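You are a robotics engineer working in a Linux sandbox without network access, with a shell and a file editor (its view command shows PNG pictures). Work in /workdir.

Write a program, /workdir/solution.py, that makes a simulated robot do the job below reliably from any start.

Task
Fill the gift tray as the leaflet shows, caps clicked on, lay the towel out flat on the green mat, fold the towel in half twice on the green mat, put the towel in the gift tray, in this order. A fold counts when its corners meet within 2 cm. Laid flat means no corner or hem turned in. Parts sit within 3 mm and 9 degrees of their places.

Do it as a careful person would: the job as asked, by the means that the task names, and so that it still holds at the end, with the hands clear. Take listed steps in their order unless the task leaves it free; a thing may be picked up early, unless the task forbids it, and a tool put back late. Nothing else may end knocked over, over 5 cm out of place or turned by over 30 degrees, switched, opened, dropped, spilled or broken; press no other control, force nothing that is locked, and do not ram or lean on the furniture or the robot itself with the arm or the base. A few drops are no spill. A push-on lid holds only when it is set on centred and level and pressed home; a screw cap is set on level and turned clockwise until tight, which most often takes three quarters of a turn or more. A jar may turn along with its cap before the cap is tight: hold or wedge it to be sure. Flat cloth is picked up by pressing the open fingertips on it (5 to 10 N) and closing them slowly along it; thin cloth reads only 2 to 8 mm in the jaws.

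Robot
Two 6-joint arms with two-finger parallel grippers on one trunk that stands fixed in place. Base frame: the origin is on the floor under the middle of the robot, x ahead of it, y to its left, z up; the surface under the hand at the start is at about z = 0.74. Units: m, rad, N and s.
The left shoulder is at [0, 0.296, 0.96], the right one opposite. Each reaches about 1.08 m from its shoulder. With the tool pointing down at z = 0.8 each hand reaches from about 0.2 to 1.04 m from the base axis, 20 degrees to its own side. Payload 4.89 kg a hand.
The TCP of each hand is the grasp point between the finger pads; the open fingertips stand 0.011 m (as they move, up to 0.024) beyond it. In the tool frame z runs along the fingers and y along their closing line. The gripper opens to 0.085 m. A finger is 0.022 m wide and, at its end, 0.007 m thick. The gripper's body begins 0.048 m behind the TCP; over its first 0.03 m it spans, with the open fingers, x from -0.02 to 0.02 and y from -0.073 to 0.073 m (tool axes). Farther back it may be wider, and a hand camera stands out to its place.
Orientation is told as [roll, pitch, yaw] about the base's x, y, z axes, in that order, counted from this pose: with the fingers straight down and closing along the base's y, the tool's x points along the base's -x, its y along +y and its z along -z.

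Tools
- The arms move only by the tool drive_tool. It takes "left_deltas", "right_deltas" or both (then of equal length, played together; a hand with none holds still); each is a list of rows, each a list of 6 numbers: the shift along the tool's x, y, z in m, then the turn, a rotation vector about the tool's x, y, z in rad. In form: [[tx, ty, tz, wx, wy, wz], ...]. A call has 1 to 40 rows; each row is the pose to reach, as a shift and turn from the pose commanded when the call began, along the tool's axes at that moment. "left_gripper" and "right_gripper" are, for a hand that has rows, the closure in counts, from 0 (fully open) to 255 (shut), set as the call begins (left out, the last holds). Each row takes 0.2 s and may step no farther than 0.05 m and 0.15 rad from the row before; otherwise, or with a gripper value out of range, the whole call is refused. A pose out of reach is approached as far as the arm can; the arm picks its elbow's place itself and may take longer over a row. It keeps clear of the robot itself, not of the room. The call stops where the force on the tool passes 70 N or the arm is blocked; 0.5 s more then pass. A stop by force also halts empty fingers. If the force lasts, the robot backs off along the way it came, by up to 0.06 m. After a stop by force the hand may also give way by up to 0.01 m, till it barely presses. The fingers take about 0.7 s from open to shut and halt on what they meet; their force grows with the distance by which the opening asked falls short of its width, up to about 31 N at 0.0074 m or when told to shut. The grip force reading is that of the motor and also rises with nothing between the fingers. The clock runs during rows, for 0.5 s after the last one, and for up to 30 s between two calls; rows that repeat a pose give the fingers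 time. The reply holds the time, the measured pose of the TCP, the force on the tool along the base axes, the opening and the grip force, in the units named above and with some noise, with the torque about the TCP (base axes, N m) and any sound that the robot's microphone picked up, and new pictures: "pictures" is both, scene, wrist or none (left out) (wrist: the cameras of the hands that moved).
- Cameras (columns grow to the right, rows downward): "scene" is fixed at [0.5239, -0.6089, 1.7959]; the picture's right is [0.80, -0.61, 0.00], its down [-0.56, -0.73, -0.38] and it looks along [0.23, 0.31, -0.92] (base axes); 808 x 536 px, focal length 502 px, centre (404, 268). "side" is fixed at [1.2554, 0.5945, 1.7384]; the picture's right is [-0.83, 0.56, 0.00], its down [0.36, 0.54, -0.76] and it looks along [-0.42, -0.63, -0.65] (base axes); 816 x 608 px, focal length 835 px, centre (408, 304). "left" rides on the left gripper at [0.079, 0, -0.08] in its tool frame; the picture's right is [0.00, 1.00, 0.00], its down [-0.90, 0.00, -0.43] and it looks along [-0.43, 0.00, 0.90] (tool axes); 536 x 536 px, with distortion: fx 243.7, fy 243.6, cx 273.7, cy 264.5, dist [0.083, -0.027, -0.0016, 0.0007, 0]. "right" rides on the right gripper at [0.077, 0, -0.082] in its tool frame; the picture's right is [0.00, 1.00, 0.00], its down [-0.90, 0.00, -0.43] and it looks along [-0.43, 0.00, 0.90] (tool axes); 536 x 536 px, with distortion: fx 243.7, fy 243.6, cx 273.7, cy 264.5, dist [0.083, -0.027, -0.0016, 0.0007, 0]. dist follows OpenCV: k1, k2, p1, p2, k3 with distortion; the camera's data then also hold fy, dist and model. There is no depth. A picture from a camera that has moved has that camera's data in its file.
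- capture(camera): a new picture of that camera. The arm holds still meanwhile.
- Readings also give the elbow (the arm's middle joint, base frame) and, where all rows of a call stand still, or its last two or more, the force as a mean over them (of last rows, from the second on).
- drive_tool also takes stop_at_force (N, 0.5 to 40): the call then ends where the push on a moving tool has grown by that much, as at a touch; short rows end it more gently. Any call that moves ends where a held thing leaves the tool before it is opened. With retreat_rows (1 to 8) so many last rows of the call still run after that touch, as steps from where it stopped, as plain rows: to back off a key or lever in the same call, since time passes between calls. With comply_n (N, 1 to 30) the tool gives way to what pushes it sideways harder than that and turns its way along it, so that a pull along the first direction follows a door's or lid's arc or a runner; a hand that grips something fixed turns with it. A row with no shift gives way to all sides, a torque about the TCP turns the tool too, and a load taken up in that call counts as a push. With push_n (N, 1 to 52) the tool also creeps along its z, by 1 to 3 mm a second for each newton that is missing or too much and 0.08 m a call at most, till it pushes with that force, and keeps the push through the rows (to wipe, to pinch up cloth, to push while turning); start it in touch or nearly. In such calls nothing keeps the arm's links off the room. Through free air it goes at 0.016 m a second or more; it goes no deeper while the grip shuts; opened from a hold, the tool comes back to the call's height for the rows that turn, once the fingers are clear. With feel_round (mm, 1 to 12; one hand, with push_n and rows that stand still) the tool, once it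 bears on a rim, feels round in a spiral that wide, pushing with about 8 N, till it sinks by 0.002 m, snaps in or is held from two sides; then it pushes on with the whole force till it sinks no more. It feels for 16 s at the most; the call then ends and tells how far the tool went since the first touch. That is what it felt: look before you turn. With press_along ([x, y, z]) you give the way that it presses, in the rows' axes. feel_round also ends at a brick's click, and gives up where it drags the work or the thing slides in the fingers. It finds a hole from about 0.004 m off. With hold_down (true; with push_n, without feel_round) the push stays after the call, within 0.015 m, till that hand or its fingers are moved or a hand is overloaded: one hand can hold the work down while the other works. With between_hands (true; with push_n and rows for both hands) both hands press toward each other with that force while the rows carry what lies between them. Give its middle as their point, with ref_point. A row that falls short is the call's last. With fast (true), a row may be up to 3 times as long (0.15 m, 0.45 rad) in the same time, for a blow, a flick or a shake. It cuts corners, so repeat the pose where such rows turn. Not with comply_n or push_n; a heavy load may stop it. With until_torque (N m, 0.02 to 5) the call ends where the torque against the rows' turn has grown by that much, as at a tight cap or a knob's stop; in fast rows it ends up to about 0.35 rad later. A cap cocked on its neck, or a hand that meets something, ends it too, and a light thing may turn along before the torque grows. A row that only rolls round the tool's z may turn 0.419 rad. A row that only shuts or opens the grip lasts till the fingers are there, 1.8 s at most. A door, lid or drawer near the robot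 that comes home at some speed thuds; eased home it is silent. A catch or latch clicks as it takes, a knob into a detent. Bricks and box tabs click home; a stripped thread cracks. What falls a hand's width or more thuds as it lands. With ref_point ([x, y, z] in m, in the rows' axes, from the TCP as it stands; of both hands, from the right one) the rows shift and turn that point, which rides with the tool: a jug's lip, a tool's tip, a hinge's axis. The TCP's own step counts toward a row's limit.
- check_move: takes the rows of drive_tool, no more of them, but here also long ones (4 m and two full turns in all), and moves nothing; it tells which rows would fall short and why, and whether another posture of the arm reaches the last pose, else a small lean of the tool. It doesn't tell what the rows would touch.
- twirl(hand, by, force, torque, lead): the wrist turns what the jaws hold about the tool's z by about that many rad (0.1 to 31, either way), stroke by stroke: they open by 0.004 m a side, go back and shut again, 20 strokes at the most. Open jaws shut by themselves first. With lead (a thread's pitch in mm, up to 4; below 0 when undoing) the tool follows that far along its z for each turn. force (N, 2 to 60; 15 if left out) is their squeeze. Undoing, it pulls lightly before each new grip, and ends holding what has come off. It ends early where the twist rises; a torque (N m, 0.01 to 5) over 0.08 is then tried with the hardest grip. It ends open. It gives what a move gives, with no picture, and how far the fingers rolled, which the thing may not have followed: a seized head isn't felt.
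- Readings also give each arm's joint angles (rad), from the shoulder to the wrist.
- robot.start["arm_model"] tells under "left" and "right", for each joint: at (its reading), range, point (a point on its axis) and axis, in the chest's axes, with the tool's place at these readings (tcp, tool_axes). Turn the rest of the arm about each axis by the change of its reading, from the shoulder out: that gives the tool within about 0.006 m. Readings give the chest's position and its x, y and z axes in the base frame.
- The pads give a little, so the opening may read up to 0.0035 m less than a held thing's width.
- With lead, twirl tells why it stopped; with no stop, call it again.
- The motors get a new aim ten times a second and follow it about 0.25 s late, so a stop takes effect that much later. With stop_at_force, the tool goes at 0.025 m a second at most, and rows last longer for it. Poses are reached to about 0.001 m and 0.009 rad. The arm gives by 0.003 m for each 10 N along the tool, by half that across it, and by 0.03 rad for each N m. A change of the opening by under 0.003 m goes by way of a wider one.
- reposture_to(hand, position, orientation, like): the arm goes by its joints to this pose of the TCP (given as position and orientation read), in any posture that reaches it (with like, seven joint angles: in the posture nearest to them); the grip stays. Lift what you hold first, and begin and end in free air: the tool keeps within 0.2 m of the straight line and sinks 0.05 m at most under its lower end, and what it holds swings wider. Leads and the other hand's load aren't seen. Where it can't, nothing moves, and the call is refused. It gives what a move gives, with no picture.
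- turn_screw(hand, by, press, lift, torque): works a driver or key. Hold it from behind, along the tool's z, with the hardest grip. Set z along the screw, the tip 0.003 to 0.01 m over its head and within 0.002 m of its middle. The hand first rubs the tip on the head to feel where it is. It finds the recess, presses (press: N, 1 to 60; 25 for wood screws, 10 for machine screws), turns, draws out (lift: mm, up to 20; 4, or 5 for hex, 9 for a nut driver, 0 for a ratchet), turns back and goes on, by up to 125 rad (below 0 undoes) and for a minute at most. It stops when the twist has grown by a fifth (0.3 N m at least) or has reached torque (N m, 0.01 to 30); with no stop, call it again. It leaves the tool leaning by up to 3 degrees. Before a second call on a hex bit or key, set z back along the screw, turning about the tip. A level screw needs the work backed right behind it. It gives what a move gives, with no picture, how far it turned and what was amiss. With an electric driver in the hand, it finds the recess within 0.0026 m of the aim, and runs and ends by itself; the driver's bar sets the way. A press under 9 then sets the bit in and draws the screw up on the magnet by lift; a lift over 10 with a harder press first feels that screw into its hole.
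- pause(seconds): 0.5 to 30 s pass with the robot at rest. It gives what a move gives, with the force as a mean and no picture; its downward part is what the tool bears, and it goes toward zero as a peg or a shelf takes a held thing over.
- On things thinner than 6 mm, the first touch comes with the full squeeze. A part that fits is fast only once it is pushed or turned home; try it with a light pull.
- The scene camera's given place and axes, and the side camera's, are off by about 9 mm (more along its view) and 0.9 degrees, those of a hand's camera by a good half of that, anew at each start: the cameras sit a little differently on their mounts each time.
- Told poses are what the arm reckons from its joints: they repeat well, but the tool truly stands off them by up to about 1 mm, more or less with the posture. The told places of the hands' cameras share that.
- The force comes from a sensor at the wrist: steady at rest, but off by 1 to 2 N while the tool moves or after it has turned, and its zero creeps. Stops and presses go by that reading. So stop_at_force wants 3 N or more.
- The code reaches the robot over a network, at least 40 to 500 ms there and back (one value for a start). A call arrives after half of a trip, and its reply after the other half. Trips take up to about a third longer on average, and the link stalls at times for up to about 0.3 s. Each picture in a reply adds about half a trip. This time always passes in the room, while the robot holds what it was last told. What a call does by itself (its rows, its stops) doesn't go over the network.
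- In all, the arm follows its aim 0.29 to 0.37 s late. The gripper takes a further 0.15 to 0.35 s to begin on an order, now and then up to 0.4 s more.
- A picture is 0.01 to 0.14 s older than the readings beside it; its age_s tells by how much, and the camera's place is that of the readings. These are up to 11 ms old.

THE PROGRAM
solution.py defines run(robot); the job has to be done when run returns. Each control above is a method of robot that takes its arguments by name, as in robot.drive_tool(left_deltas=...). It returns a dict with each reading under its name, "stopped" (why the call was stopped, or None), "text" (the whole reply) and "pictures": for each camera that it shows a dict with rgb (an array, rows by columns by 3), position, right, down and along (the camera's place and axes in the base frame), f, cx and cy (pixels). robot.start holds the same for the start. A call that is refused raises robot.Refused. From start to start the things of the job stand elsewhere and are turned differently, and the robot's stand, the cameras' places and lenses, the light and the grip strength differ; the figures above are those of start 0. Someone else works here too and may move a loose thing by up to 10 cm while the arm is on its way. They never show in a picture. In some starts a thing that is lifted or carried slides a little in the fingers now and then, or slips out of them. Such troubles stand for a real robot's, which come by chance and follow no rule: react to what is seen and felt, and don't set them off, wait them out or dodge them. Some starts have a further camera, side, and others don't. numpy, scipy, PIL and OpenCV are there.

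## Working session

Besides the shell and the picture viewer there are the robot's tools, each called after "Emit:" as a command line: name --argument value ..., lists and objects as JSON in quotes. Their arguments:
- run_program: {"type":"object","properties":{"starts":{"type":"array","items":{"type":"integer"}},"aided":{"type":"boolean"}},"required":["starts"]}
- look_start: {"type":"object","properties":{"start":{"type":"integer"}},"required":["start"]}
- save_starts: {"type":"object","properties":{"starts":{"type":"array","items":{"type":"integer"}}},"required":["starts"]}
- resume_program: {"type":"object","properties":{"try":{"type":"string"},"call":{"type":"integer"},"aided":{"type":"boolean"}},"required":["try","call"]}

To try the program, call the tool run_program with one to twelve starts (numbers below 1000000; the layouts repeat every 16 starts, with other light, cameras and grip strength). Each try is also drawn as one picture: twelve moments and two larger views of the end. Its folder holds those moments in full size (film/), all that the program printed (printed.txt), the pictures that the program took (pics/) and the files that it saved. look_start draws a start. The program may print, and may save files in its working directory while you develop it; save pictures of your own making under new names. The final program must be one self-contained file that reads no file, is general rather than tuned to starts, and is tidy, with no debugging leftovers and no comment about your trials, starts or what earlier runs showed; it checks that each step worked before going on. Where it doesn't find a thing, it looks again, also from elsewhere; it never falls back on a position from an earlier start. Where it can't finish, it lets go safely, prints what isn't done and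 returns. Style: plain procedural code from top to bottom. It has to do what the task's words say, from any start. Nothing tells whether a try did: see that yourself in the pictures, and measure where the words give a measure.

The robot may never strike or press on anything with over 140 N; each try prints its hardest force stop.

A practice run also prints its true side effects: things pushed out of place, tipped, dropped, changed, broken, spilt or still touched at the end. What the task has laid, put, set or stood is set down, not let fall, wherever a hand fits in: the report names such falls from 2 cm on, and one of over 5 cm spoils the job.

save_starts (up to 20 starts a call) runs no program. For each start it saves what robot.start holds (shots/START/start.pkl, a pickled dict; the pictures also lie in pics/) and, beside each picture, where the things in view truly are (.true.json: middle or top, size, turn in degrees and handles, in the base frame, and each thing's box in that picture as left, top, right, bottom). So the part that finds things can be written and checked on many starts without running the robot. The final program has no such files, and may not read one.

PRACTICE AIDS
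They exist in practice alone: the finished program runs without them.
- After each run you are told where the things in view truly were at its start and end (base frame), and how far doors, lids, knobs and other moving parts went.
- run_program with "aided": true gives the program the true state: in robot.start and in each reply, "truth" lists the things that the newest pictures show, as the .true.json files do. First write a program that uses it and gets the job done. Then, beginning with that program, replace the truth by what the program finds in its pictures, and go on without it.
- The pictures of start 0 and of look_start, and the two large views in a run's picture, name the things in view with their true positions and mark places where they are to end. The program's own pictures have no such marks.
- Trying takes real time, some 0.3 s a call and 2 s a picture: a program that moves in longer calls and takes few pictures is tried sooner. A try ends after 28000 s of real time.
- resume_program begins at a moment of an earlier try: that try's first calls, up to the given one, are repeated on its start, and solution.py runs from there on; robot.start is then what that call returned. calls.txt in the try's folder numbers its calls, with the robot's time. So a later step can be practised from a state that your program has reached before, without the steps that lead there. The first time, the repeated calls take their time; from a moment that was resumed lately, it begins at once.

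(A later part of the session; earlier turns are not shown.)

```bash
cd /workdir && cat src/shapes.py src/find.py
```

```text
# ---------------------------------------------------------------- shapes; a pose is a pair (point, axes)

def placed(pose, points):
    return np.asarray(points, float) @ pose[1].T + pose[0]


def relative(pose, points):
    return (np.asarray(points, float) - pose[0]) @ pose[1]


def compose(first, second):
    return placed(first, second[0]), first[1] @ second[1]


def inverse(pose):
    return -pose[1].T @ pose[0], pose[1].T


def upright(point, yaw=0.0):
    return np.array(point, float), turn(UP * yaw)


def tilt_of(pose):
    return math.acos(np.clip(pose[1][2, 2], -1, 1))


def ring(length, width, z, corner=0.0, x=0.0, y=0.0):
    """A level rectangle with rounded corners, counter-clockwise from above."""
    centres = rectangle(vec(x, y, z), length / 2 - corner, width / 2 - corner)
    arc = np.linspace(0, math.pi / 2, 2 + int(corner * 600)) if corner else [0.0]
    return np.array([centre + corner * heading(k * math.pi / 2 + a) for k, centre in enumerate(centres) for a in arc])


def circle(diameter, z, x=0.0):
    return ring(diameter, diameter, z, diameter / 2, x)


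def convex(points):
    """A convex solid as its corners and its face planes."""
    hull = spatial.ConvexHull(points)
    return np.asarray(points)[hull.vertices], np.unique(hull.equations.round(5), axis=0)


def block(length, width, low, high, corner=0.0, bevel=0.0, x=0.0, y=0.0):
    levels = ((low, bevel), (low + bevel, 0.0), (high - bevel, 0.0), (high, bevel))
    return convex(np.vstack([ring(length - 2 * cut, width - 2 * cut, z, max(corner - cut, 0.0), x, y) for z, cut in levels]))


def drum(diameter, low, high, bevel):
    return block(diameter, diameter, low, high, diameter / 2, bevel)


def box(low, high):
    corners = np.stack(np.meshgrid(*zip(low, high)), axis=-1).reshape(-1, 3)
    return corners, np.vstack([np.column_stack([np.eye(3), -high]), np.column_stack([-np.eye(3), low])])


# Each thing has its origin under its middle. Marks are the lines that show on it from above, and its tint is the
# colour of its top, as colour_ratios gives it, against the grey of the table.
TRAY_FLOOR = 0.006
BOARD_TOP = 0.011
CARD_HOLDER = vec(-0.148, -0.035, BOARD_TOP)
POCKETS = {"card": -0.076, "case": -0.0401, "tin": 0.0114, "bottle": 0.061}
SHAPES = {
    "tray": {"height": 0.024, "marks": [ring(0.345, 0.198, 0.024), ring(0.331, 0.184, 0.024)],
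             "solids": [block(0.345, 0.198, 0.0, TRAY_FLOOR), block(0.006, 0.198, 0.0, 0.016, x=0.104)]
             + [block(0.345, 0.007, 0.0, 0.024, y=side * 0.0955) for side in (1, -1)]
             + [block(0.007, 0.198, 0.0, 0.024, x=side * 0.169) for side in (1, -1)]},
    "board": {"height": BOARD_TOP, "marks": [ring(0.34, 0.15, BOARD_TOP)],
              "solids": [block(0.34, 0.15, 0.0, BOARD_TOP)]},
    "insert": {"height": 0.032, "tint": (0.21, -0.3), "solids": [block(0.181, 0.055, 0.0, 0.032)],
               "marks": [ring(0.1813, 0.0552, 0.032, 0.003), ring(0.0036, 0.0451, 0.032, x=POCKETS["card"]),
                         ring(0.0371, 0.0371, 0.032, x=POCKETS["case"]), circle(0.0354, 0.032, POCKETS["tin"]),
                         circle(0.0272, 0.032, POCKETS["bottle"])]},
    "bottle": {"height": 0.08, "tint": (0.0, 0.0), "marks": [circle(0.0118, 0.08)],
               "solids": [drum(0.026, 0.0, 0.062, 0.0018), drum(0.0185, 0.05, 0.068, 0.001), drum(0.0118, 0.06, 0.08, 0.0003)]},
    "card": {"height": 0.052, "tint": (0.06, -0.12), "marks": [ring(0.003, 0.044, 0.052)],
             "solids": [block(0.003, 0.044, 0.0, 0.052)]},
    "case": {"height": 0.018, "tint": (0.38, 0.69), "solids": [block(0.0345, 0.0345, 0.0, 0.018, 0.007, 0.002)],
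             "marks": [ring(0.0335, 0.0335, 0.0172, 0.0065), ring(0.0101, 0.0101, 0.018, y=-0.0108)]},
    "lid": {"height": 0.012, "tint": (0.17, 0.36), "marks": [circle(0.0347, 0.012)], "solids": [drum(0.0355, 0.0, 0.012, 0.0005)]},
    "cap": {"height": 0.023, "tint": (0.17, 0.36), "marks": [circle(0.025, 0.023)], "solids": [drum(0.0255, 0.0, 0.023, 0.0004)]},
    "tin": {"height": 0.032, "tint": (0.0, 0.05), "marks": [circle(0.028, 0.032)],
            "solids": [drum(0.034, 0.0, 0.028, 0.0016), drum(0.0284, 0.02, 0.032, 0.0005)]},
}
THINGS = tuple(SHAPES)
FLAT_THINGS = ("tray", "board")
PURPLE = ("case", "lid", "cap")
ROUND = ("bottle", "tin", "lid", "cap")


def middle_of(name, pose):
    return placed(pose, UP * SHAPES[name]["height"] / 2)


def hidden(points, eye, planes, margin):
    """Which points a convex solid, grown by margin, hides from the eye."""
    outside = points @ planes[:, :3].T + planes[:, 3] - margin
    rate = (eye - points) @ planes[:, :3].T
    crossing = -outside / np.where(np.abs(rate) < 1e-9, 1e-9, rate)
    enter = np.where(rate <= -1e-9, crossing, 0.0).max(axis=1)
    leave = np.where(rate > -1e-9, crossing, 1.0).min(axis=1)
    return np.maximum(enter, 0.0) < leave


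# ---------------------------------------------------------------- fitting a shape to pictures

def features(view):
    """Keep with a view its picture, smoothed and with a fourth channel for purple, and the gripper as it stood."""
    if "smooth" not in view:
        smooth = cv2.GaussianBlur(view["rgb"].astype(np.float32), (0, 0), 0.6)
        view["smooth"] = np.dstack([smooth, cv2.GaussianBlur(smooth @ np.float32([1.1, -2.0, 0.9]), (0, 0), 0.8)])
        view["frame"] = np.pad(np.ones(np.array(smooth.shape[:2]) - 6, np.uint8), 3)
        view["free"] = free_pixels(view)
        tints = np.dstack(colour_ratios(view["rgb"]))
        grey = (np.linalg.norm(tints, axis=2) < 0.25) & (smooth[..., 1] > 50) & (view["free"] > 0)
        view["tints"] = tints - (np.median(tints[grey], axis=0) if grey.any() else 0.0)
        view["gripper"] = [box(*corners) for corners in gripper_boxes(view["opening"])]
    return view


def visible_edges(name, pose, view, others):
    """Points and tangents, a few pixels apart, on those edges of a thing that the camera has in sight."""
    shape = SHAPES[name]
    eye = relative(pose, view["place"])
    loops = list(shape["marks"]) if eye[2] > shape["height"] else []
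    for corners, _ in shape["solids"] if name not in FLAT_THINGS + ("insert",) else []:
        pixels = project(view, placed(pose, corners)).astype(np.float32)
        loops.append(corners[cv2.convexHull(pixels, clockwise=True, returnPoints=False)[:, 0]])
    points, tangents = [np.zeros((0, 3))], [np.zeros((0, 3))]
    for loop in loops:
        legs = np.roll(loop, -1, axis=0) - loop
        pixels = project(view, placed(pose, loop))
        length = np.r_[0, np.cumsum(np.linalg.norm(np.roll(pixels, -1, axis=0) - pixels, axis=1))]
        steps = np.arange(1.0, length[-1], max(2.5, length[-1] / 150))
        leg = np.searchsorted(length, steps) - 1
        points.append(loop[leg] + legs[leg] * ((steps - length[leg]) / np.diff(length)[leg])[:, None])
        tangents.append(legs[leg] / np.linalg.norm(legs[leg], axis=1, keepdims=True))
    points, tangents = np.vstack(points), np.vstack(tangents) @ pose[1].T
    covered = np.zeros(len(points), bool)
    for _, planes in shape["solids"]:
        covered |= hidden(points, eye, planes, -0.0004)
    points = placed(pose, points)
    covers = [(view["tool"], view["gripper"], 0.0015)]
    covers += [(others[n], SHAPES[n]["solids"], -0.002 if n in FLAT_THINGS else 0.0015) for n in others if n != name]
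    for other, solids, margin in covers:
        local, eye = relative(other, points), relative(other, view["place"])
        for _, planes in solids:
            covered |= hidden(local, eye, planes, margin)
    pixels = project(view, points)
    covered |= (pixels < 3).any(axis=1) | (pixels > np.array(view["frame"].shape[::-1]) - 4).any(axis=1)
    return points[~covered], tangents[~covered]


LEVEL = vec(0.02, 0.02, 0.0002, 0.0005, 0.0005, 0.3)
FREE = vec(0.02, 0.02, 0.01, 0.2, 0.2, 0.3)


def fit_pose(name, pose, views, spread, others=None, reaches=(3, 2, 2)):
    """Move a thing's pose till its edges lie on those of the pictures; returns it and the share of edges found."""
    moved, score = np.zeros(6), 0.0
    for reach in reaches:
        centre, rows = middle_of(name, pose), [np.zeros((0, 8))]
        for view in map(features, views):
            points, tangents = visible_edges(name, pose, view, others or {})
            if len(points):
                found, normals, strength = find_edges(view, view["smooth"], view["frame"], points, tangents, reach)
                pixels = project(view, points)
                slope = np.column_stack([np.sum((project(view, points + e * 1e-4) - pixels) * normals, axis=1) / 1e-4
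                                         for e in np.eye(3)])
                strength = np.maximum(strength, 0.0) ** 2
                rows.append(np.column_stack([slope, np.cross(points - centre, slope), np.sum((found - pixels) * normals, axis=1),
                                             strength / (strength + 14.0 ** 2)]))
        rows = np.vstack(rows)
        if len(rows) < 20:
            return pose, 0.0
        slopes, misses, trust = rows[:, :6], rows[:, 6], rows[:, 7]
        step = np.zeros(6)
        for width in reach * np.array([1.0, 0.6, 0.4, 0.3, 0.3]):
            weights = trust / (1 + ((misses - slopes @ step) / width) ** 2) ** 2 / width ** 2
            step = np.linalg.solve((slopes.T * weights) @ slopes + np.diag(spread ** -2.0),
                                   slopes.T @ (weights * misses) - moved / spread ** 2)
        moved += step
        pose = centre + step[:3] + turn(step[3:]) @ (pose[0] - centre), turn(step[3:]) @ pose[1]
        score = float(np.sum(trust * np.exp(-(misses - slopes @ step) ** 2)) / (len(rows) + 10))
    return pose, score


# ---------------------------------------------------------------- searching the table for a thing

CELL = 0.002


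def search_grid(z):
    return plan_grid(on_mat(0.05, -0.56), 0.32, 0.32, z, CELL)


def mean_from_above(views, z, measure):
    """Bring the views down on a level grid and average a measure of them wherever they see it."""
    grid, total, count = search_grid(z), 0.0, 0.0
    for view in map(features, views):
        pixels = project(view, grid)
        seen = cv2.erode(sample(view["free"], pixels), np.ones((3, 3)))
        total, count = total + seen * measure(view, pixels), count + seen
    return total / np.maximum(count, 2.5)


def edge_direction(view, pixels):
    """Edges as complex numbers: the size tells how clear they are and the angle is twice that of their normal."""
    logs = np.log(sample(view["smooth"][..., :3], pixels) + 20)
    tensor = ((cv2.Sobel(logs, cv2.CV_32F, 0, 1) + 1j * cv2.Sobel(logs, cv2.CV_32F, 1, 0)) ** 2).sum(axis=2)
    return tensor / (np.abs(tensor) + 0.25)


def is_purple(view, pixels):
    tints = sample(view["tints"], pixels)
    return (tints[..., 1] > 0.14) & (tints[..., 0] > 0.04)


def peaks(score, count):
    rows, columns = np.nonzero(score == ndimage.maximum_filter(score, 11))
    order = np.argsort(-score[rows, columns])[:count]
    return zip(rows[order], columns[order])


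def mark_matches(name, views, floor, yaws, count):
    """The upright poses on a level floor at which a thing's marks best match the edges that the views agree on."""
    grid = search_grid(floor)
    field = fft.fft2(mean_from_above(views, floor + SHAPES[name]["height"], edge_direction))
    points, tangents = map(np.vstack, zip(*[outline(mark, CELL / 2) for mark in SHAPES[name]["marks"]]))
    spacing = np.minimum(np.linalg.norm(points - np.roll(points, 1, axis=0), axis=1), CELL)
    best, best_yaw = np.full(grid.shape[:2], -np.inf), np.zeros(grid.shape[:2])
    for yaw in yaws:
        cells = np.round(points @ turn(UP * yaw).T / CELL).astype(int)
        pattern = np.zeros(grid.shape[:2], np.complex64)
        np.add.at(pattern, (cells[:, 0], cells[:, 1]), -spacing * (tangents[:, 0] + 1j * tangents[:, 1]) ** 2 * np.exp(2j * yaw))
        score = fft.ifft2(field * fft.fft2(pattern).conj()).real
        best, best_yaw = np.maximum(score, best), np.where(score > best, yaw, best_yaw)
    return [upright(grid[cell], best_yaw[cell]) for cell in peaks(best, count)]


def floor_under(point, things):
    """The height of the board, the tray's floor or the table at a place."""
    for name, height in (("board", BOARD_TOP), ("tray", TRAY_FLOOR)):
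        if name in things and (np.abs(relative(things[name], point)) <= SHAPES[name]["marks"][0].max(axis=0))[:2].all():
            return TABLE + height
    return TABLE


def posed_about_middle(name, middle, axes):
    return middle - axes[:, 2] * SHAPES[name]["height"] / 2, axes


def first_guesses(name, views, things):
    """Rough poses that are worth a closer fit."""
    if name in FLAT_THINGS:
        point, axes = mark_matches(name, views, TABLE, state["mat"][1] + np.arange(-0.3, 0.3, 0.015), 1)[0]
        return [(point + vec(x, y, 0), axes) for x in (-0.006, 0, 0.006) for y in (-0.006, 0, 0.006)]
    guesses = [compose(things["board"], upright(CARD_HOLDER))] if name == "card" and "board" in things else []
    yaws = [0.0] if name in ROUND else np.arange(0, 2 * math.pi, 0.005 / half_sizes(name).max())
    for floor in (TABLE, TABLE + BOARD_TOP / 2, TABLE + BOARD_TOP):
        guesses += mark_matches(name, views, floor, yaws, 2 if name == "insert" else 8)
    if name in PURPLE:
        purple = cv2.GaussianBlur(mean_from_above(views, TABLE + 0.018, is_purple).astype(np.float32), (0, 0), 4)
        for point in [search_grid(TABLE)[cell] for cell in peaks(purple, 6) if purple[cell] > 0.2]:
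            foot = at_height(point, floor_under(point, things))
            guesses += [upright(foot, yaw) for yaw in ([0.0] if name in ROUND else np.arange(12) * math.pi / 6)]
            if name == "cap":
                guesses += [posed_about_middle(name, foot + UP * 0.013, turn(heading(yaw) * math.pi / 2))
                            for yaw in np.arange(4) * math.pi / 4]
    return guesses


def half_sizes(name):
    return SHAPES[name]["solids"][0][0].max(axis=0)[:2]


def has_its_tint(name, pose, views):
    """Whether the top of a part, or the side of one that lies, shows the part's colour."""
    half = half_sizes(name) if name in PURPLE else SHAPES[name]["marks"][0].max(axis=0)[:2]
    spots = placed(pose, outline(ring(*half, SHAPES[name]["height"] * (1.0 if tilt_of(pose) < 1 else 0.5)), half.max() / 3)[0])
    pixels = [(view, project(view, spots)[None]) for view in map(features, views)]
    tints = np.vstack([sample(view["tints"], p)[sample(view["free"], p) > 0] for view, p in pixels])
    state["dev_tint"] = np.median(tints, axis=0)
    return len(tints) > 0 and norm(np.median(tints, axis=0) - SHAPES[name]["tint"]) < 0.17


def depth_inside(name, pose, points):
    """How deep points lie inside a thing; below zero they are at least that far outside."""
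    local = relative(pose, points)
    return np.max([-(local @ planes[:, :3].T + planes[:, 3]).max(axis=-1) for _, planes in SHAPES[name]["solids"]], axis=0)


def best_views(views, point, count):
    """The views that have a point in sight, the nearest first."""
    seeing = [view for view in map(features, views) if sample(view["free"], project(view, point)[None, None])[0, 0]]
    return sorted(seeing, key=lambda view: norm(view["place"] - point))[:count]


def levelled(name, pose, things):
    """The pose upright on whatever is under it."""
    middle = middle_of(name, pose)
    floor = TABLE if name in FLAT_THINGS else floor_under(middle, things)
    return upright(at_height(middle, floor), bearing(pose[1][:, 0] + np.cross(pose[1][:, 1], UP)))


def corners_of(name, pose):
    return placed(pose, np.vstack([corners for corners, _ in SHAPES[name]["solids"]]))


def could_rest(name, pose, things):
    """Whether a tilted part lies on its side or leans on another thing."""
    corners = corners_of(name, pose)
    lowest = corners[np.argmin(corners[:, 2])]
    rim = placed(pose, outline(ring(*2 * half_sizes(name), 0.0, 0.99 * half_sizes(name)[0] * (name in ROUND)), 0.002)[0])
    raised = rim[rim[:, 2] > lowest[2] + 0.004]
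    leans = len(raised) and any(depth_inside(other, things[other], raised).max() > -0.004 for other in things)
    return abs(lowest[2] - floor_under(lowest, things)) < 0.005 and (leans or tilt_of(pose) > 1.4)


def settle(name, pose, views, things):
    """The best fit near a rough pose: upright on its floor, unless a tilted pose is clearly better."""
    level = fit_pose(name, levelled(name, pose, things), views, LEVEL, things)
    if name in FLAT_THINGS:
        return level
    size, middle = half_sizes(name).max(), middle_of(name, pose)
    starts = [pose] + [posed_about_middle(name, middle, turn(pose[1] @ heading(k * math.pi / 2) * 0.008 / size) @ pose[1])
                       for k in range(4)]
    fits = [fit_pose(name, start, views, FREE, things, (6, 4, 2, 2)) for start in starts]
    fits = [(pose, score) for pose, score in fits
            if tilt_of(pose) > 0.003 / size and score > level[1] + 0.04 and could_rest(name, pose, things)]
    return max(fits, key=lambda fit: fit[1], default=level)


def search(name, views, things):
    """The pose of a thing in the views, or None; things are the poses of the others, as far as they are known."""
    others = {other: pose for other, pose in things.items() if other != name}
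    fits = []
    for pose in first_guesses(name, views, others):
        middle = middle_of(name, pose)
        if not any(depth_inside(other, others[other], middle) > -0.004 for other in others if other not in FLAT_THINGS):
            seeing = best_views(views, middle, 4)
            if len(seeing) > 1 and (name in FLAT_THINGS or has_its_tint(name, pose, seeing)):
                spread = FREE if tilt_of(pose) > 0.1 or name == "insert" else LEVEL
                fits.append(fit_pose(name, pose, seeing, spread, others, (5, 3, 2) if name in PURPLE else (2, 2)) + (seeing,))
    fits = [settle(name, pose, seeing, others) for pose, _, seeing in sorted(fits, key=lambda fit: -fit[1])[:3]]
    state["dev_fits"] = fits
    pose, score = max(fits, key=lambda fit: fit[1], default=(None, 0.0))
    return pose if score > 0.3 else None


def find_leaflet(views, tray):
    """The foot of the leaflet's right edge, found with the dark drawing of the tray that is printed beside it."""
    y, z = np.meshgrid(np.arange(-0.22, 0.14, CELL), np.arange(0.02, 0.11, 0.003))
    best = (0.0, 0.19, -0.15)
    for foot in np.arange(0.18, 0.225, 0.005):
        face = placed(tray, np.stack([foot + 0.364 * z, y, z], axis=-1))
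        steps = []
        for view in best_views(views, placed(tray, (0.22, -0.06, 0.06)), 4):
            pixels = project(view, face)
            step = np.abs(cv2.Sobel(np.log(sample(view["smooth"][..., :3], pixels) + 20), cv2.CV_32F, 1, 0)).max(axis=2)
            steps.append(np.ma.masked_array(ndimage.maximum_filter1d(step, 3, axis=1), sample(view["free"], pixels) == 0))
        profile = np.ma.median(np.ma.vstack(steps), axis=0).filled(0)
        match = profile[:-56] + profile[27:-29] + profile[56:]
        best = max(best, (match.max(), foot, y[0, match.argmax()]))
    return compose(tray, upright((best[1] - 0.008, best[2] - 0.003, 0)))
```

```bash
cd /workdir && cat src/grasp.py src/fill.py src/dev.py src/e5.py
```

```text
# ---------------------------------------------------------------- choosing how to hold a part

ARM = "right"
POCKET_DEPTHS = {"card": 0.018, "case": 0.007, "tin": 0.012, "bottle": 0.022}
# For each part: what it goes in or on, its place there, and how far it slides in.
SEATS = {
    "insert": ("tray", upright((0.1365, 0, TRAY_FLOOR), -math.pi / 2), 0.018),
    "lid": ("tin", upright((0, 0, 0.026)), 0.006),
    "cap": ("bottle", upright((0, 0, 0.0625)), 0.018),
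    **{name: ("insert", upright((POCKETS[name], 0, 0.032 - depth)), depth) for name, depth in POCKET_DEPTHS.items()},
}
# For each part: its width between the fingers, the stretch of its height that they may bear on, the yaws
# at which they can close on it, and in how many ways it can be turned in its place.
ANY_YAW = np.arange(24) * math.pi / 12
GRIPS = {
    "insert": (0.055, 0.0205, 0.032, ANY_YAW[::12], 1),
    "tin": (0.034, 0.0145, 0.027, ANY_YAW, 24),
    "bottle": (0.026, 0.034, 0.06, ANY_YAW, 24),
    "lid": (0.0355, 0.0022, 0.012, ANY_YAW, 24),
    "cap": (0.0255, 0.005, 0.023, ANY_YAW, 24),
    "card": (0.003, 0.03, 0.052, ANY_YAW[6::12], 2),
    "case": (0.0345, 0.009, 0.017, ANY_YAW[::6], 1),
}
LEANS = np.arange(-8, 9) * 0.1
SHAPES["leaflet"] = {"solids": [convex([(x, y, z) for y in (0, 0.43) for x, z in ((0, 0), (0.21, 0), (0.098, 0.27))])]}
SHAPES["table"] = {"solids": [block(3.0, 3.0, -1.0, 0.0)]}


@functools.lru_cache(None)
def hand_points(width):
    """Points all over the gripper, its camera and the wrist, in tool axes."""
    boxes = gripper_boxes(width) + [(vec(0.04, -0.016, -0.115), vec(0.1, 0.016, -0.068)),
                                    (vec(-0.066, -0.02, -0.12), vec(-0.04, 0.02, -0.07)),
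                                    (vec(-0.045, -0.045, -0.3), vec(0.045, 0.045, -0.15))]
    return np.vstack([box_points(low, high, max(0.004, norm(high - low) / 10)) for low, high in boxes])


@functools.lru_cache(None)
def bounds(name):
    corners = corners_of(name, upright((0, 0, 0)))
    return corners.min(axis=0), corners.max(axis=0)


def obstacles(without=()):
    things = dict(state["things"], table=upright(on_mat(0, 0)))
    return {name: pose for name, pose in things.items() if name not in without}


def gaps(points, things, limit=0.012):
    """How far some points stay from each thing, up to a limit."""
    found = []
    for name, pose in things.items():
        low, high = bounds(name)
        local = relative(pose, points)
        near = points[((local > low - limit) & (local < high + limit)).all(axis=1)]
        found.append(min(limit, -depth_inside(name, pose, near).max()) if len(near) else limit)
    return np.array(found)


def raised(pose, height):
    return pose[0] + UP * height, pose[1]


def backed(pose, distance):
    return pose[0] - pose[1][:, 2] * distance, pose[1]


def grasp(name, yaw, lean, bite=0.008, skew=0.0):
    """The tool's pose in a part's own frame; bite is how far the fingertips go past the part's axis."""
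    width, low, high = GRIPS[name][:3]
    axes = hand_axes(yaw, lean) @ turn([skew, 0, 0])
    tip = low + 0.011 * abs(math.sin(lean)) - 0.02 * abs(skew)
    bite = min(bite, (high - tip) / 2 / math.cos(lean))
    return UP * (tip + bite * math.cos(lean)) + axes[:, 2] * (bite - tip_length(width)), axes


def way_in(name):
    """How far behind a grasp the fingers are clear of the part."""
    return SHAPES[name]["height"] - GRIPS[name][1] + 0.008


def awkwardness(name, tool, play, lift, things):
    """A cost for taking or leaving a part in this tool pose, with the fingers opened by play; inf if it can't be."""
    if not all(in_reach(ARM, *pose, spare=0.004) for pose in (tool, raised(tool, lift), backed(tool, way_in(name)))):
        return math.inf
    room = gaps(placed(tool, hand_points(round(GRIPS[name][0] + play, 3))), things)
    _, spare, roll, _ = arm_posture(ARM, *raised(tool, lift))
    if room.min() < 0.001:
        return math.inf
    return np.sum((1 - room / 0.012) ** 2) + 4 * (1 + tool[1][2, 2]) + 0.02 * roll ** 2 + 20 * max(0.0, 0.03 - spare)


def plan_transfer(name, pose, goal, lift, skews=(0.0,)):
    """The best (cost, grasp for taking, grasp for leaving) to bring a part from its pose to a goal, or None."""
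    things = obstacles([name])
    yaws, ways = GRIPS[name][3:]
    plans = []
    for lean in LEANS:
        for bite, skew in [(bite, skew) for bite in (0.008, 0.001)[:1 + (tilt_of(pose) > 0.3)] for skew in skews]:
            grasps = [grasp(name, yaw, lean, bite, skew) for yaw in yaws]
            taking = [awkwardness(name, compose(pose, g), 0.014, 0.02, things) for g in grasps]
            if min(taking) < math.inf:
                leaving = [awkwardness(name, compose(goal, g), 0.008, lift, things) for g in grasps]
                plans += [(taking[i] + leaving[k] + 5 * abs(skew) + 30 * (0.008 - bite), grasps[i], grasps[k])
                          for i in range(len(yaws)) for k in range(len(yaws)) if (i - k) * ways % len(yaws) == 0]
    return min((plan for plan in plans if plan[0] < math.inf), key=lambda plan: plan[0], default=None)


def seat_of(name):
    base, place, _ = SEATS[name]
    return compose(state["things"][base], place)


def plan_stopover(name, pose):
    """Where no one grasp serves: a place in the tray's big compartment, and the plan for getting the part there."""
    options = []
    for yaw in ANY_YAW[::24 if name in ROUND else 2]:
        stop = compose(state["things"]["tray"], upright((-0.04, 0, TRAY_FLOOR), yaw))
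        if gaps(corners_of(name, raised(stop, 0.013)), obstacles([name])).min() > 0.01:
            onward = plan_transfer(name, stop, seat_of(name), SEATS[name][2] + 0.006)
            plan = onward and (plan_transfer(name, pose, stop, 0.02) or plan_transfer(name, pose, stop, 0.02, (-0.4, -0.3, -0.2, 0.2, 0.3, 0.4)))
            if plan:
                options.append((plan[0] + onward[0], stop, plan))
    return min(options, key=lambda option: option[0], default=(None, None, None))[1:]


# ---------------------------------------------------------------- moving among the parts

HELD = vec(0.002, 0.002, 0.0007, 0.02, 0.02, 0.02)


def go_to(tool, load=None, margin=0.012, **options):
    """Bring the hand to a pose by the lowest way that is free; load is the name of the part that it holds."""
    start, things = aim(ARM), obstacles([load])
    points = hand_points(round(opening(ARM), 2))
    if load:
        points = np.vstack([points, placed(state["held"], box_points(*bounds(load), 0.006))])
    for z in max(start[0][2], tool[0][2]) + np.arange(0.0, 0.2, 0.012):
        way = [(at_height(p, z), stretched_to(ARM, at_height(p, z), axes, 0.004)) for p, axes in (start, tool)]
        rows = straight_rows({ARM: way}, 0.012, 0.08)[ARM]
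        if all(gaps(placed(row, points), things, margin).min() >= margin for row in rows):
            break
    reply = travel({ARM: way + [tool]}, step=0.025 if load else 0.04, rest=2, **options)
    if reply["stopped"]:
        show("go_to stopped", ARM)
    return reply


def look_at(point, distance, yaw, lean=0.0):
    """A picture of a place, from as near to this distance as the things around it allow."""
    for extra in np.arange(0.0, 0.15, 0.01):
        tool = viewpoint(ARM, point, distance + extra, yaw, lean)
        if gaps(placed(tool, hand_points(0.085)), obstacles(), 0.035).min() >= 0.035:
            break
    view = make_view(go_to(tool, margin=0.03, grips={ARM: 0}, pictures="wrist")["pictures"][ARM], ARM)
    all_truth()
    return view


def survey():
    """Find the tray, the leaflet and all parts that are not in their places yet."""
    things, views = state["things"], []
    for name in THINGS:
        if name not in state["seated"]:
            things.pop(name, None)
    for spots in ([(0.08, -0.36, 0.0), (-0.12, -0.4, 0.0), (-0.14, -0.56, 0.5), (-0.14, -0.72, 0.0), (0.0, -0.66, -0.6),
                   (0.1, -0.74, 0.0), (0.14, -0.64, -0.7), (0.1, -0.56, 0.0)],
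                  [(x, y, -0.3) for x, y in ((0, -0.3), (-0.18, -0.48), (-0.18, -0.66), (-0.08, -0.8), (0.14, -0.8), (0.2, -0.6))]):
        views += [look_at(on_mat(x, y), 0.31, yaw) for x, y, yaw in spots]
        for name in THINGS:
            if name not in things:
                pose = search(name, views, {n: p for n, p in things.items() if n in THINGS})
                dev_compare("search", name, pose, [round(f[1], 2) for f in state["dev_fits"]])
                if pose is not None:
                    things[name] = pose
        if all(name in things for name in THINGS):
            break
    keep("survey", ([slim(v) for v in views], state["mat"], state["mount"], all_truth()))
    if "leaflet" not in things and "tray" in things:
        things["leaflet"] = find_leaflet(views, things["tray"])


def views_of(point, distance=0.17):
    out = arm_posture(ARM, point, hand_axes())[0]
    turns = sorted((out - 0.6, out + 0.6), key=lambda yaw: abs(yaw - tilt_and_yaw(ARM, *aim(ARM))[1]))
    return [look_at(point, distance, yaw, 0.1) for yaw in turns]


def seen_things(without):
    return {name: pose for name, pose in state["things"].items() if name in THINGS and name != without}


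def locate(name):
    """Measure a loose part from close by; where it is no longer there, search the whole table again."""
    for _ in range(3):
        if name in state["things"]:
            views = views_of(middle_of(name, state["things"][name]))
            pose, score = settle(name, state["things"][name], views, seen_things(name))
            dev_compare("locate", name, pose, round(score, 2))
            keep("locate_" + name, ([slim(v) for v in views], all_truth(), state["things"]))
            if score > 0.35:
                state["things"][name] = pose
                return pose
        survey()
    raise GiveUp("the %s is nowhere to be seen" % name)


def refit(name, views, spread=HELD):
    pose, score = fit_pose(name, state["things"][name], views, spread, seen_things(name), (4, 3, 2, 2))
    dev_compare("refit", name, pose, round(score, 2))
    state["things"][name] = pose
    return score


def pick(name, held):
    """Take a part with a grasp that is given in its own frame, and lift it a little."""
    tool = compose(state["things"][name], held)
    width = GRIPS[name][0]
    set_grip(ARM, counts(width + 0.014), rows=1)
    go_to(backed(tool, way_in(name)), pictures="wrist")
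    move(ARM, *tool, step=0.005, stop_at_force=6, rest=2)
    show("at " + name, ARM)
    set_grip(ARM, 255, rows=5)
    show("shut", ARM)
    state["held"] = inverse(held)
    view = make_view(move(ARM, *raised(tool, 0.02), step=0.008, rest=2, pictures="wrist")["pictures"][ARM], ARM)
    show("lifted", ARM)
    return in_hand(name, view)


def in_hand(name, view):
    expected = compose(view["tool"], state["held"])
    pose, score = fit_pose(name, expected, [view], HELD, seen_things(name), (4, 3, 2, 2))
    dev_compare("expected", name, expected)
    dev_compare("in hand", name, pose, round(score, 2))
    keep("hand_" + name, (slim(view), all_truth(), state["things"], expected))
    return pose


def release(name):
    set_grip(ARM, counts(GRIPS[name][0] + 0.008), rows=4)
    move(ARM, *backed(aim(ARM), way_in(name)), step=0.012, pictures="wrist")
    dev_compare("released", name, state["things"][name])


def set_down(name, held, goal, depth):
    """Lower the held part on to its place until it bears; returns how far above the goal it is."""
    tool = compose(goal, held)
    state["held"] = inverse(held)
    view = make_view(go_to(raised(tool, depth + 0.006), name, pictures="wrist")["pictures"][ARM], ARM)
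    in_hand(name, view)
    if name in POCKETS:
        dev_compare("insert here", "insert", *fit_pose("insert", state["things"]["insert"], [view], HELD, dict(seen_things("insert"), **{name: raised(goal, depth + 0.006)})))
    move(ARM, *raised(tool, -0.006), step=0.003, stop_at_force=6, pictures="wrist")
    show("down %.4f" % (measured(ARM)[0][2] - tool[0][2]), ARM)
    dev_compare("goal", name, goal)
    state["things"][name] = goal
    return tool


def fit_part(name):
    base, _, depth = SEATS[name]
    views = views_of(placed(state["things"][base], SEATS[name][1][0]) + UP * depth, 0.17)
    refit(base, views, LEVEL if base in ("tray", "insert") else HELD)
    keep("base_" + base, ([slim(v) for v in views], all_truth(), state["things"]))
    for _ in range(2):
        pose = locate(name)
        if name == "cap" and tilt_of(pose) > 1.3:
            keep("lying", ([slim(look_at(middle_of(name, pose), 0.17, yaw, 0.6)) for yaw in (0.0, 2.6, -2.6)], all_truth(), state["things"]))
            axis = pose[1][:, 2] * -np.sign(pose[1][0, 2])
            pose = state["things"][name] = posed_about_middle(name, middle_of(name, pose), turn(UP * bearing(axis)) @ turn([0, math.pi / 2, 0]))
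        plan = plan_transfer(name, pose, seat_of(name), depth + 0.006)
        if plan:
            break
        stop, plan = plan_stopover(name, pose)
        print("stopover")
        pick(name, plan[1])
        set_down(name, plan[2], stop, 0.014)
        release(name)
    pick(name, plan[1])
    tool = set_down(name, plan[2], seat_of(name), depth)
    down = list(-aim(ARM)[1][2])
    if name in ("lid", "cap"):
        set_grip(ARM, 255, rows=12, push_n=25, press_along=down, pictures="wrist")
        show("pressed %s" % (measured(ARM)[0] - tool[0]).round(4), ARM)
    elif measured(ARM)[0][2] - tool[0][2] > 0.003:
        set_grip(ARM, 255, rows=12, push_n=8, press_along=down, pictures="wrist")
        show("pushed %s" % (measured(ARM)[0] - tool[0]).round(4), ARM)
        if measured(ARM)[0][2] - tool[0][2] > 0.003:
            set_grip(ARM, 255, rows=4, push_n=8, feel_round=3, press_along=down, pictures="wrist")
            show("felt %s" % (measured(ARM)[0] - tool[0]).round(4), ARM)
    dev_compare("before release", name, state["things"][name])
    release(name)
    state["seated"].append(name)

import time as _time, pickle as _pickle, builtins as _b
def print(*a):
    with open('log.txt','a') as f: _b.print(*a,file=f)
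_N=[0]
def keep(tag,obj):
    _N[0]+=1
    with open(f'k{_N[0]:03d}_{tag}.pkl','wb') as f: _pickle.dump(obj,f)
_T0=_time.time()
def truth(name, key='centre'):
    for t in state['reply'].get('truth') or []:
        if t['name']==name and key in t: state.setdefault('truth',{})[name,key]=t
    return state['truth'][name,key]
def show(tag,hand=None):
    r=state['reply']
    s=f"[{tag}] t={r['time']} real={_time.time()-_T0:.0f} stop={(r['stopped'] or '')[:90]}"
    for h in ([hand] if hand else HANDS):
        s+=f" | {h[0]} {r[h+'_position']} o={r[h+'_opening']} F={r[h+'_wrist_force']}"
    ex={k:v for k,v in r.items() if not any(k.startswith(a) for a in ('left','right','chest','truth','text','pictures','time','stopped','arm_model'))}
    odd=[l for l in r.get('text','').split('\n') if l and not l.startswith(('left_','right_','chest','time','truth')) and 'joints allow' not in l]
    print(s,ex or '',' / '.join(odd)[:300] if not r['stopped'] else '')
def snap(cam):
    r=state['robot'].capture(camera=cam)
    if 'truth' in r:
        state['reply']=dict(state['reply'],truth=r['truth'])
    return r['pictures'][cam]
def towel_truth():
    t=truth('towel'); print('   towel',t['own_corners'],t['lies_open'],t['top_z']); return np.array(t['own_corners'])

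_TINS={0:(0.651,-0.702),1:(0.899,-0.581),2:(0.79,-0.623),3:(0.794,-0.605),4:(1.025,-0.635),5:(0.855,-0.754),6:(0.895,-0.754),7:(0.59,-0.694),8:(0.75,-0.76),9:(0.617,-0.568),10:(0.875,-0.735),11:(0.812,-0.735),12:(0.841,-0.773),13:(0.804,-0.752),14:(1.003,-0.718),15:(0.594,-0.75)}
def layout():
    if 'layout' not in state: state['layout']=_layout()
    return state['layout']
def _layout():
    c=truth('balm tin')['centre']
    return min(_TINS,key=lambda k:norm(np.array(_TINS[k])-c[:2]))
def dev_towel():
    try:
        t=truth('towel'); print('   towel',t['own_corners'],t['lies_open']); return t
    except KeyError: return None
LONG={'insert':'cork insert','bottle':'mist bottle','tin':'balm tin','case':'gift case','card':'gift card','cap':'mist cap','lid':'balm lid','tray':'gift tray','board':'gift board'}
def all_truth():
    for t in state['reply'].get('truth') or []:
        if 'centre' in t: state.setdefault('truth',{})[t['name'],'centre']=t
    return {k[0]:v for k,v in state.get('truth',{}).items()}
def dev_compare(tag,name,pose,*more):
    t=all_truth().get(LONG[name])
    if pose is None or t is None: print('  ',tag,name,'pose',pose and middle_of(name,pose).round(4),'true',t and (t['centre'],t['tilt']),*more); return
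    print('  ',tag,name,'true',t['centre'],'y',t['yaw'],'t',t['tilt'],'err',((middle_of(name,pose)-t['centre'])*1000).round(1),'yaw %.1f tilt %.1f'%(math.degrees(bearing(pose[1][:,0])),math.degrees(tilt_of(pose))),*more)
def slim(v):
    return {k:x for k,x in v.items() if k not in ('smooth','frame','free','tints','gripper')}

def run(robot):
    begin(robot)
    state.update(things={}, seated=[])
    park('right')
    park('left')
    state['mat']=rough_mat(look('scene'))
    all_truth()
    calibrate('right')
    survey()
    for name in ['insert','tin','bottle','lid','cap','card','case']:
        print('=====',name)
        try: fit_part(name)
        except Exception as e:
            import traceback; print(traceback.format_exc()); return
    keep('end',[slim(v) for v in views_of(state['things']['insert'][0])])
    park('right')
    show('end')
```

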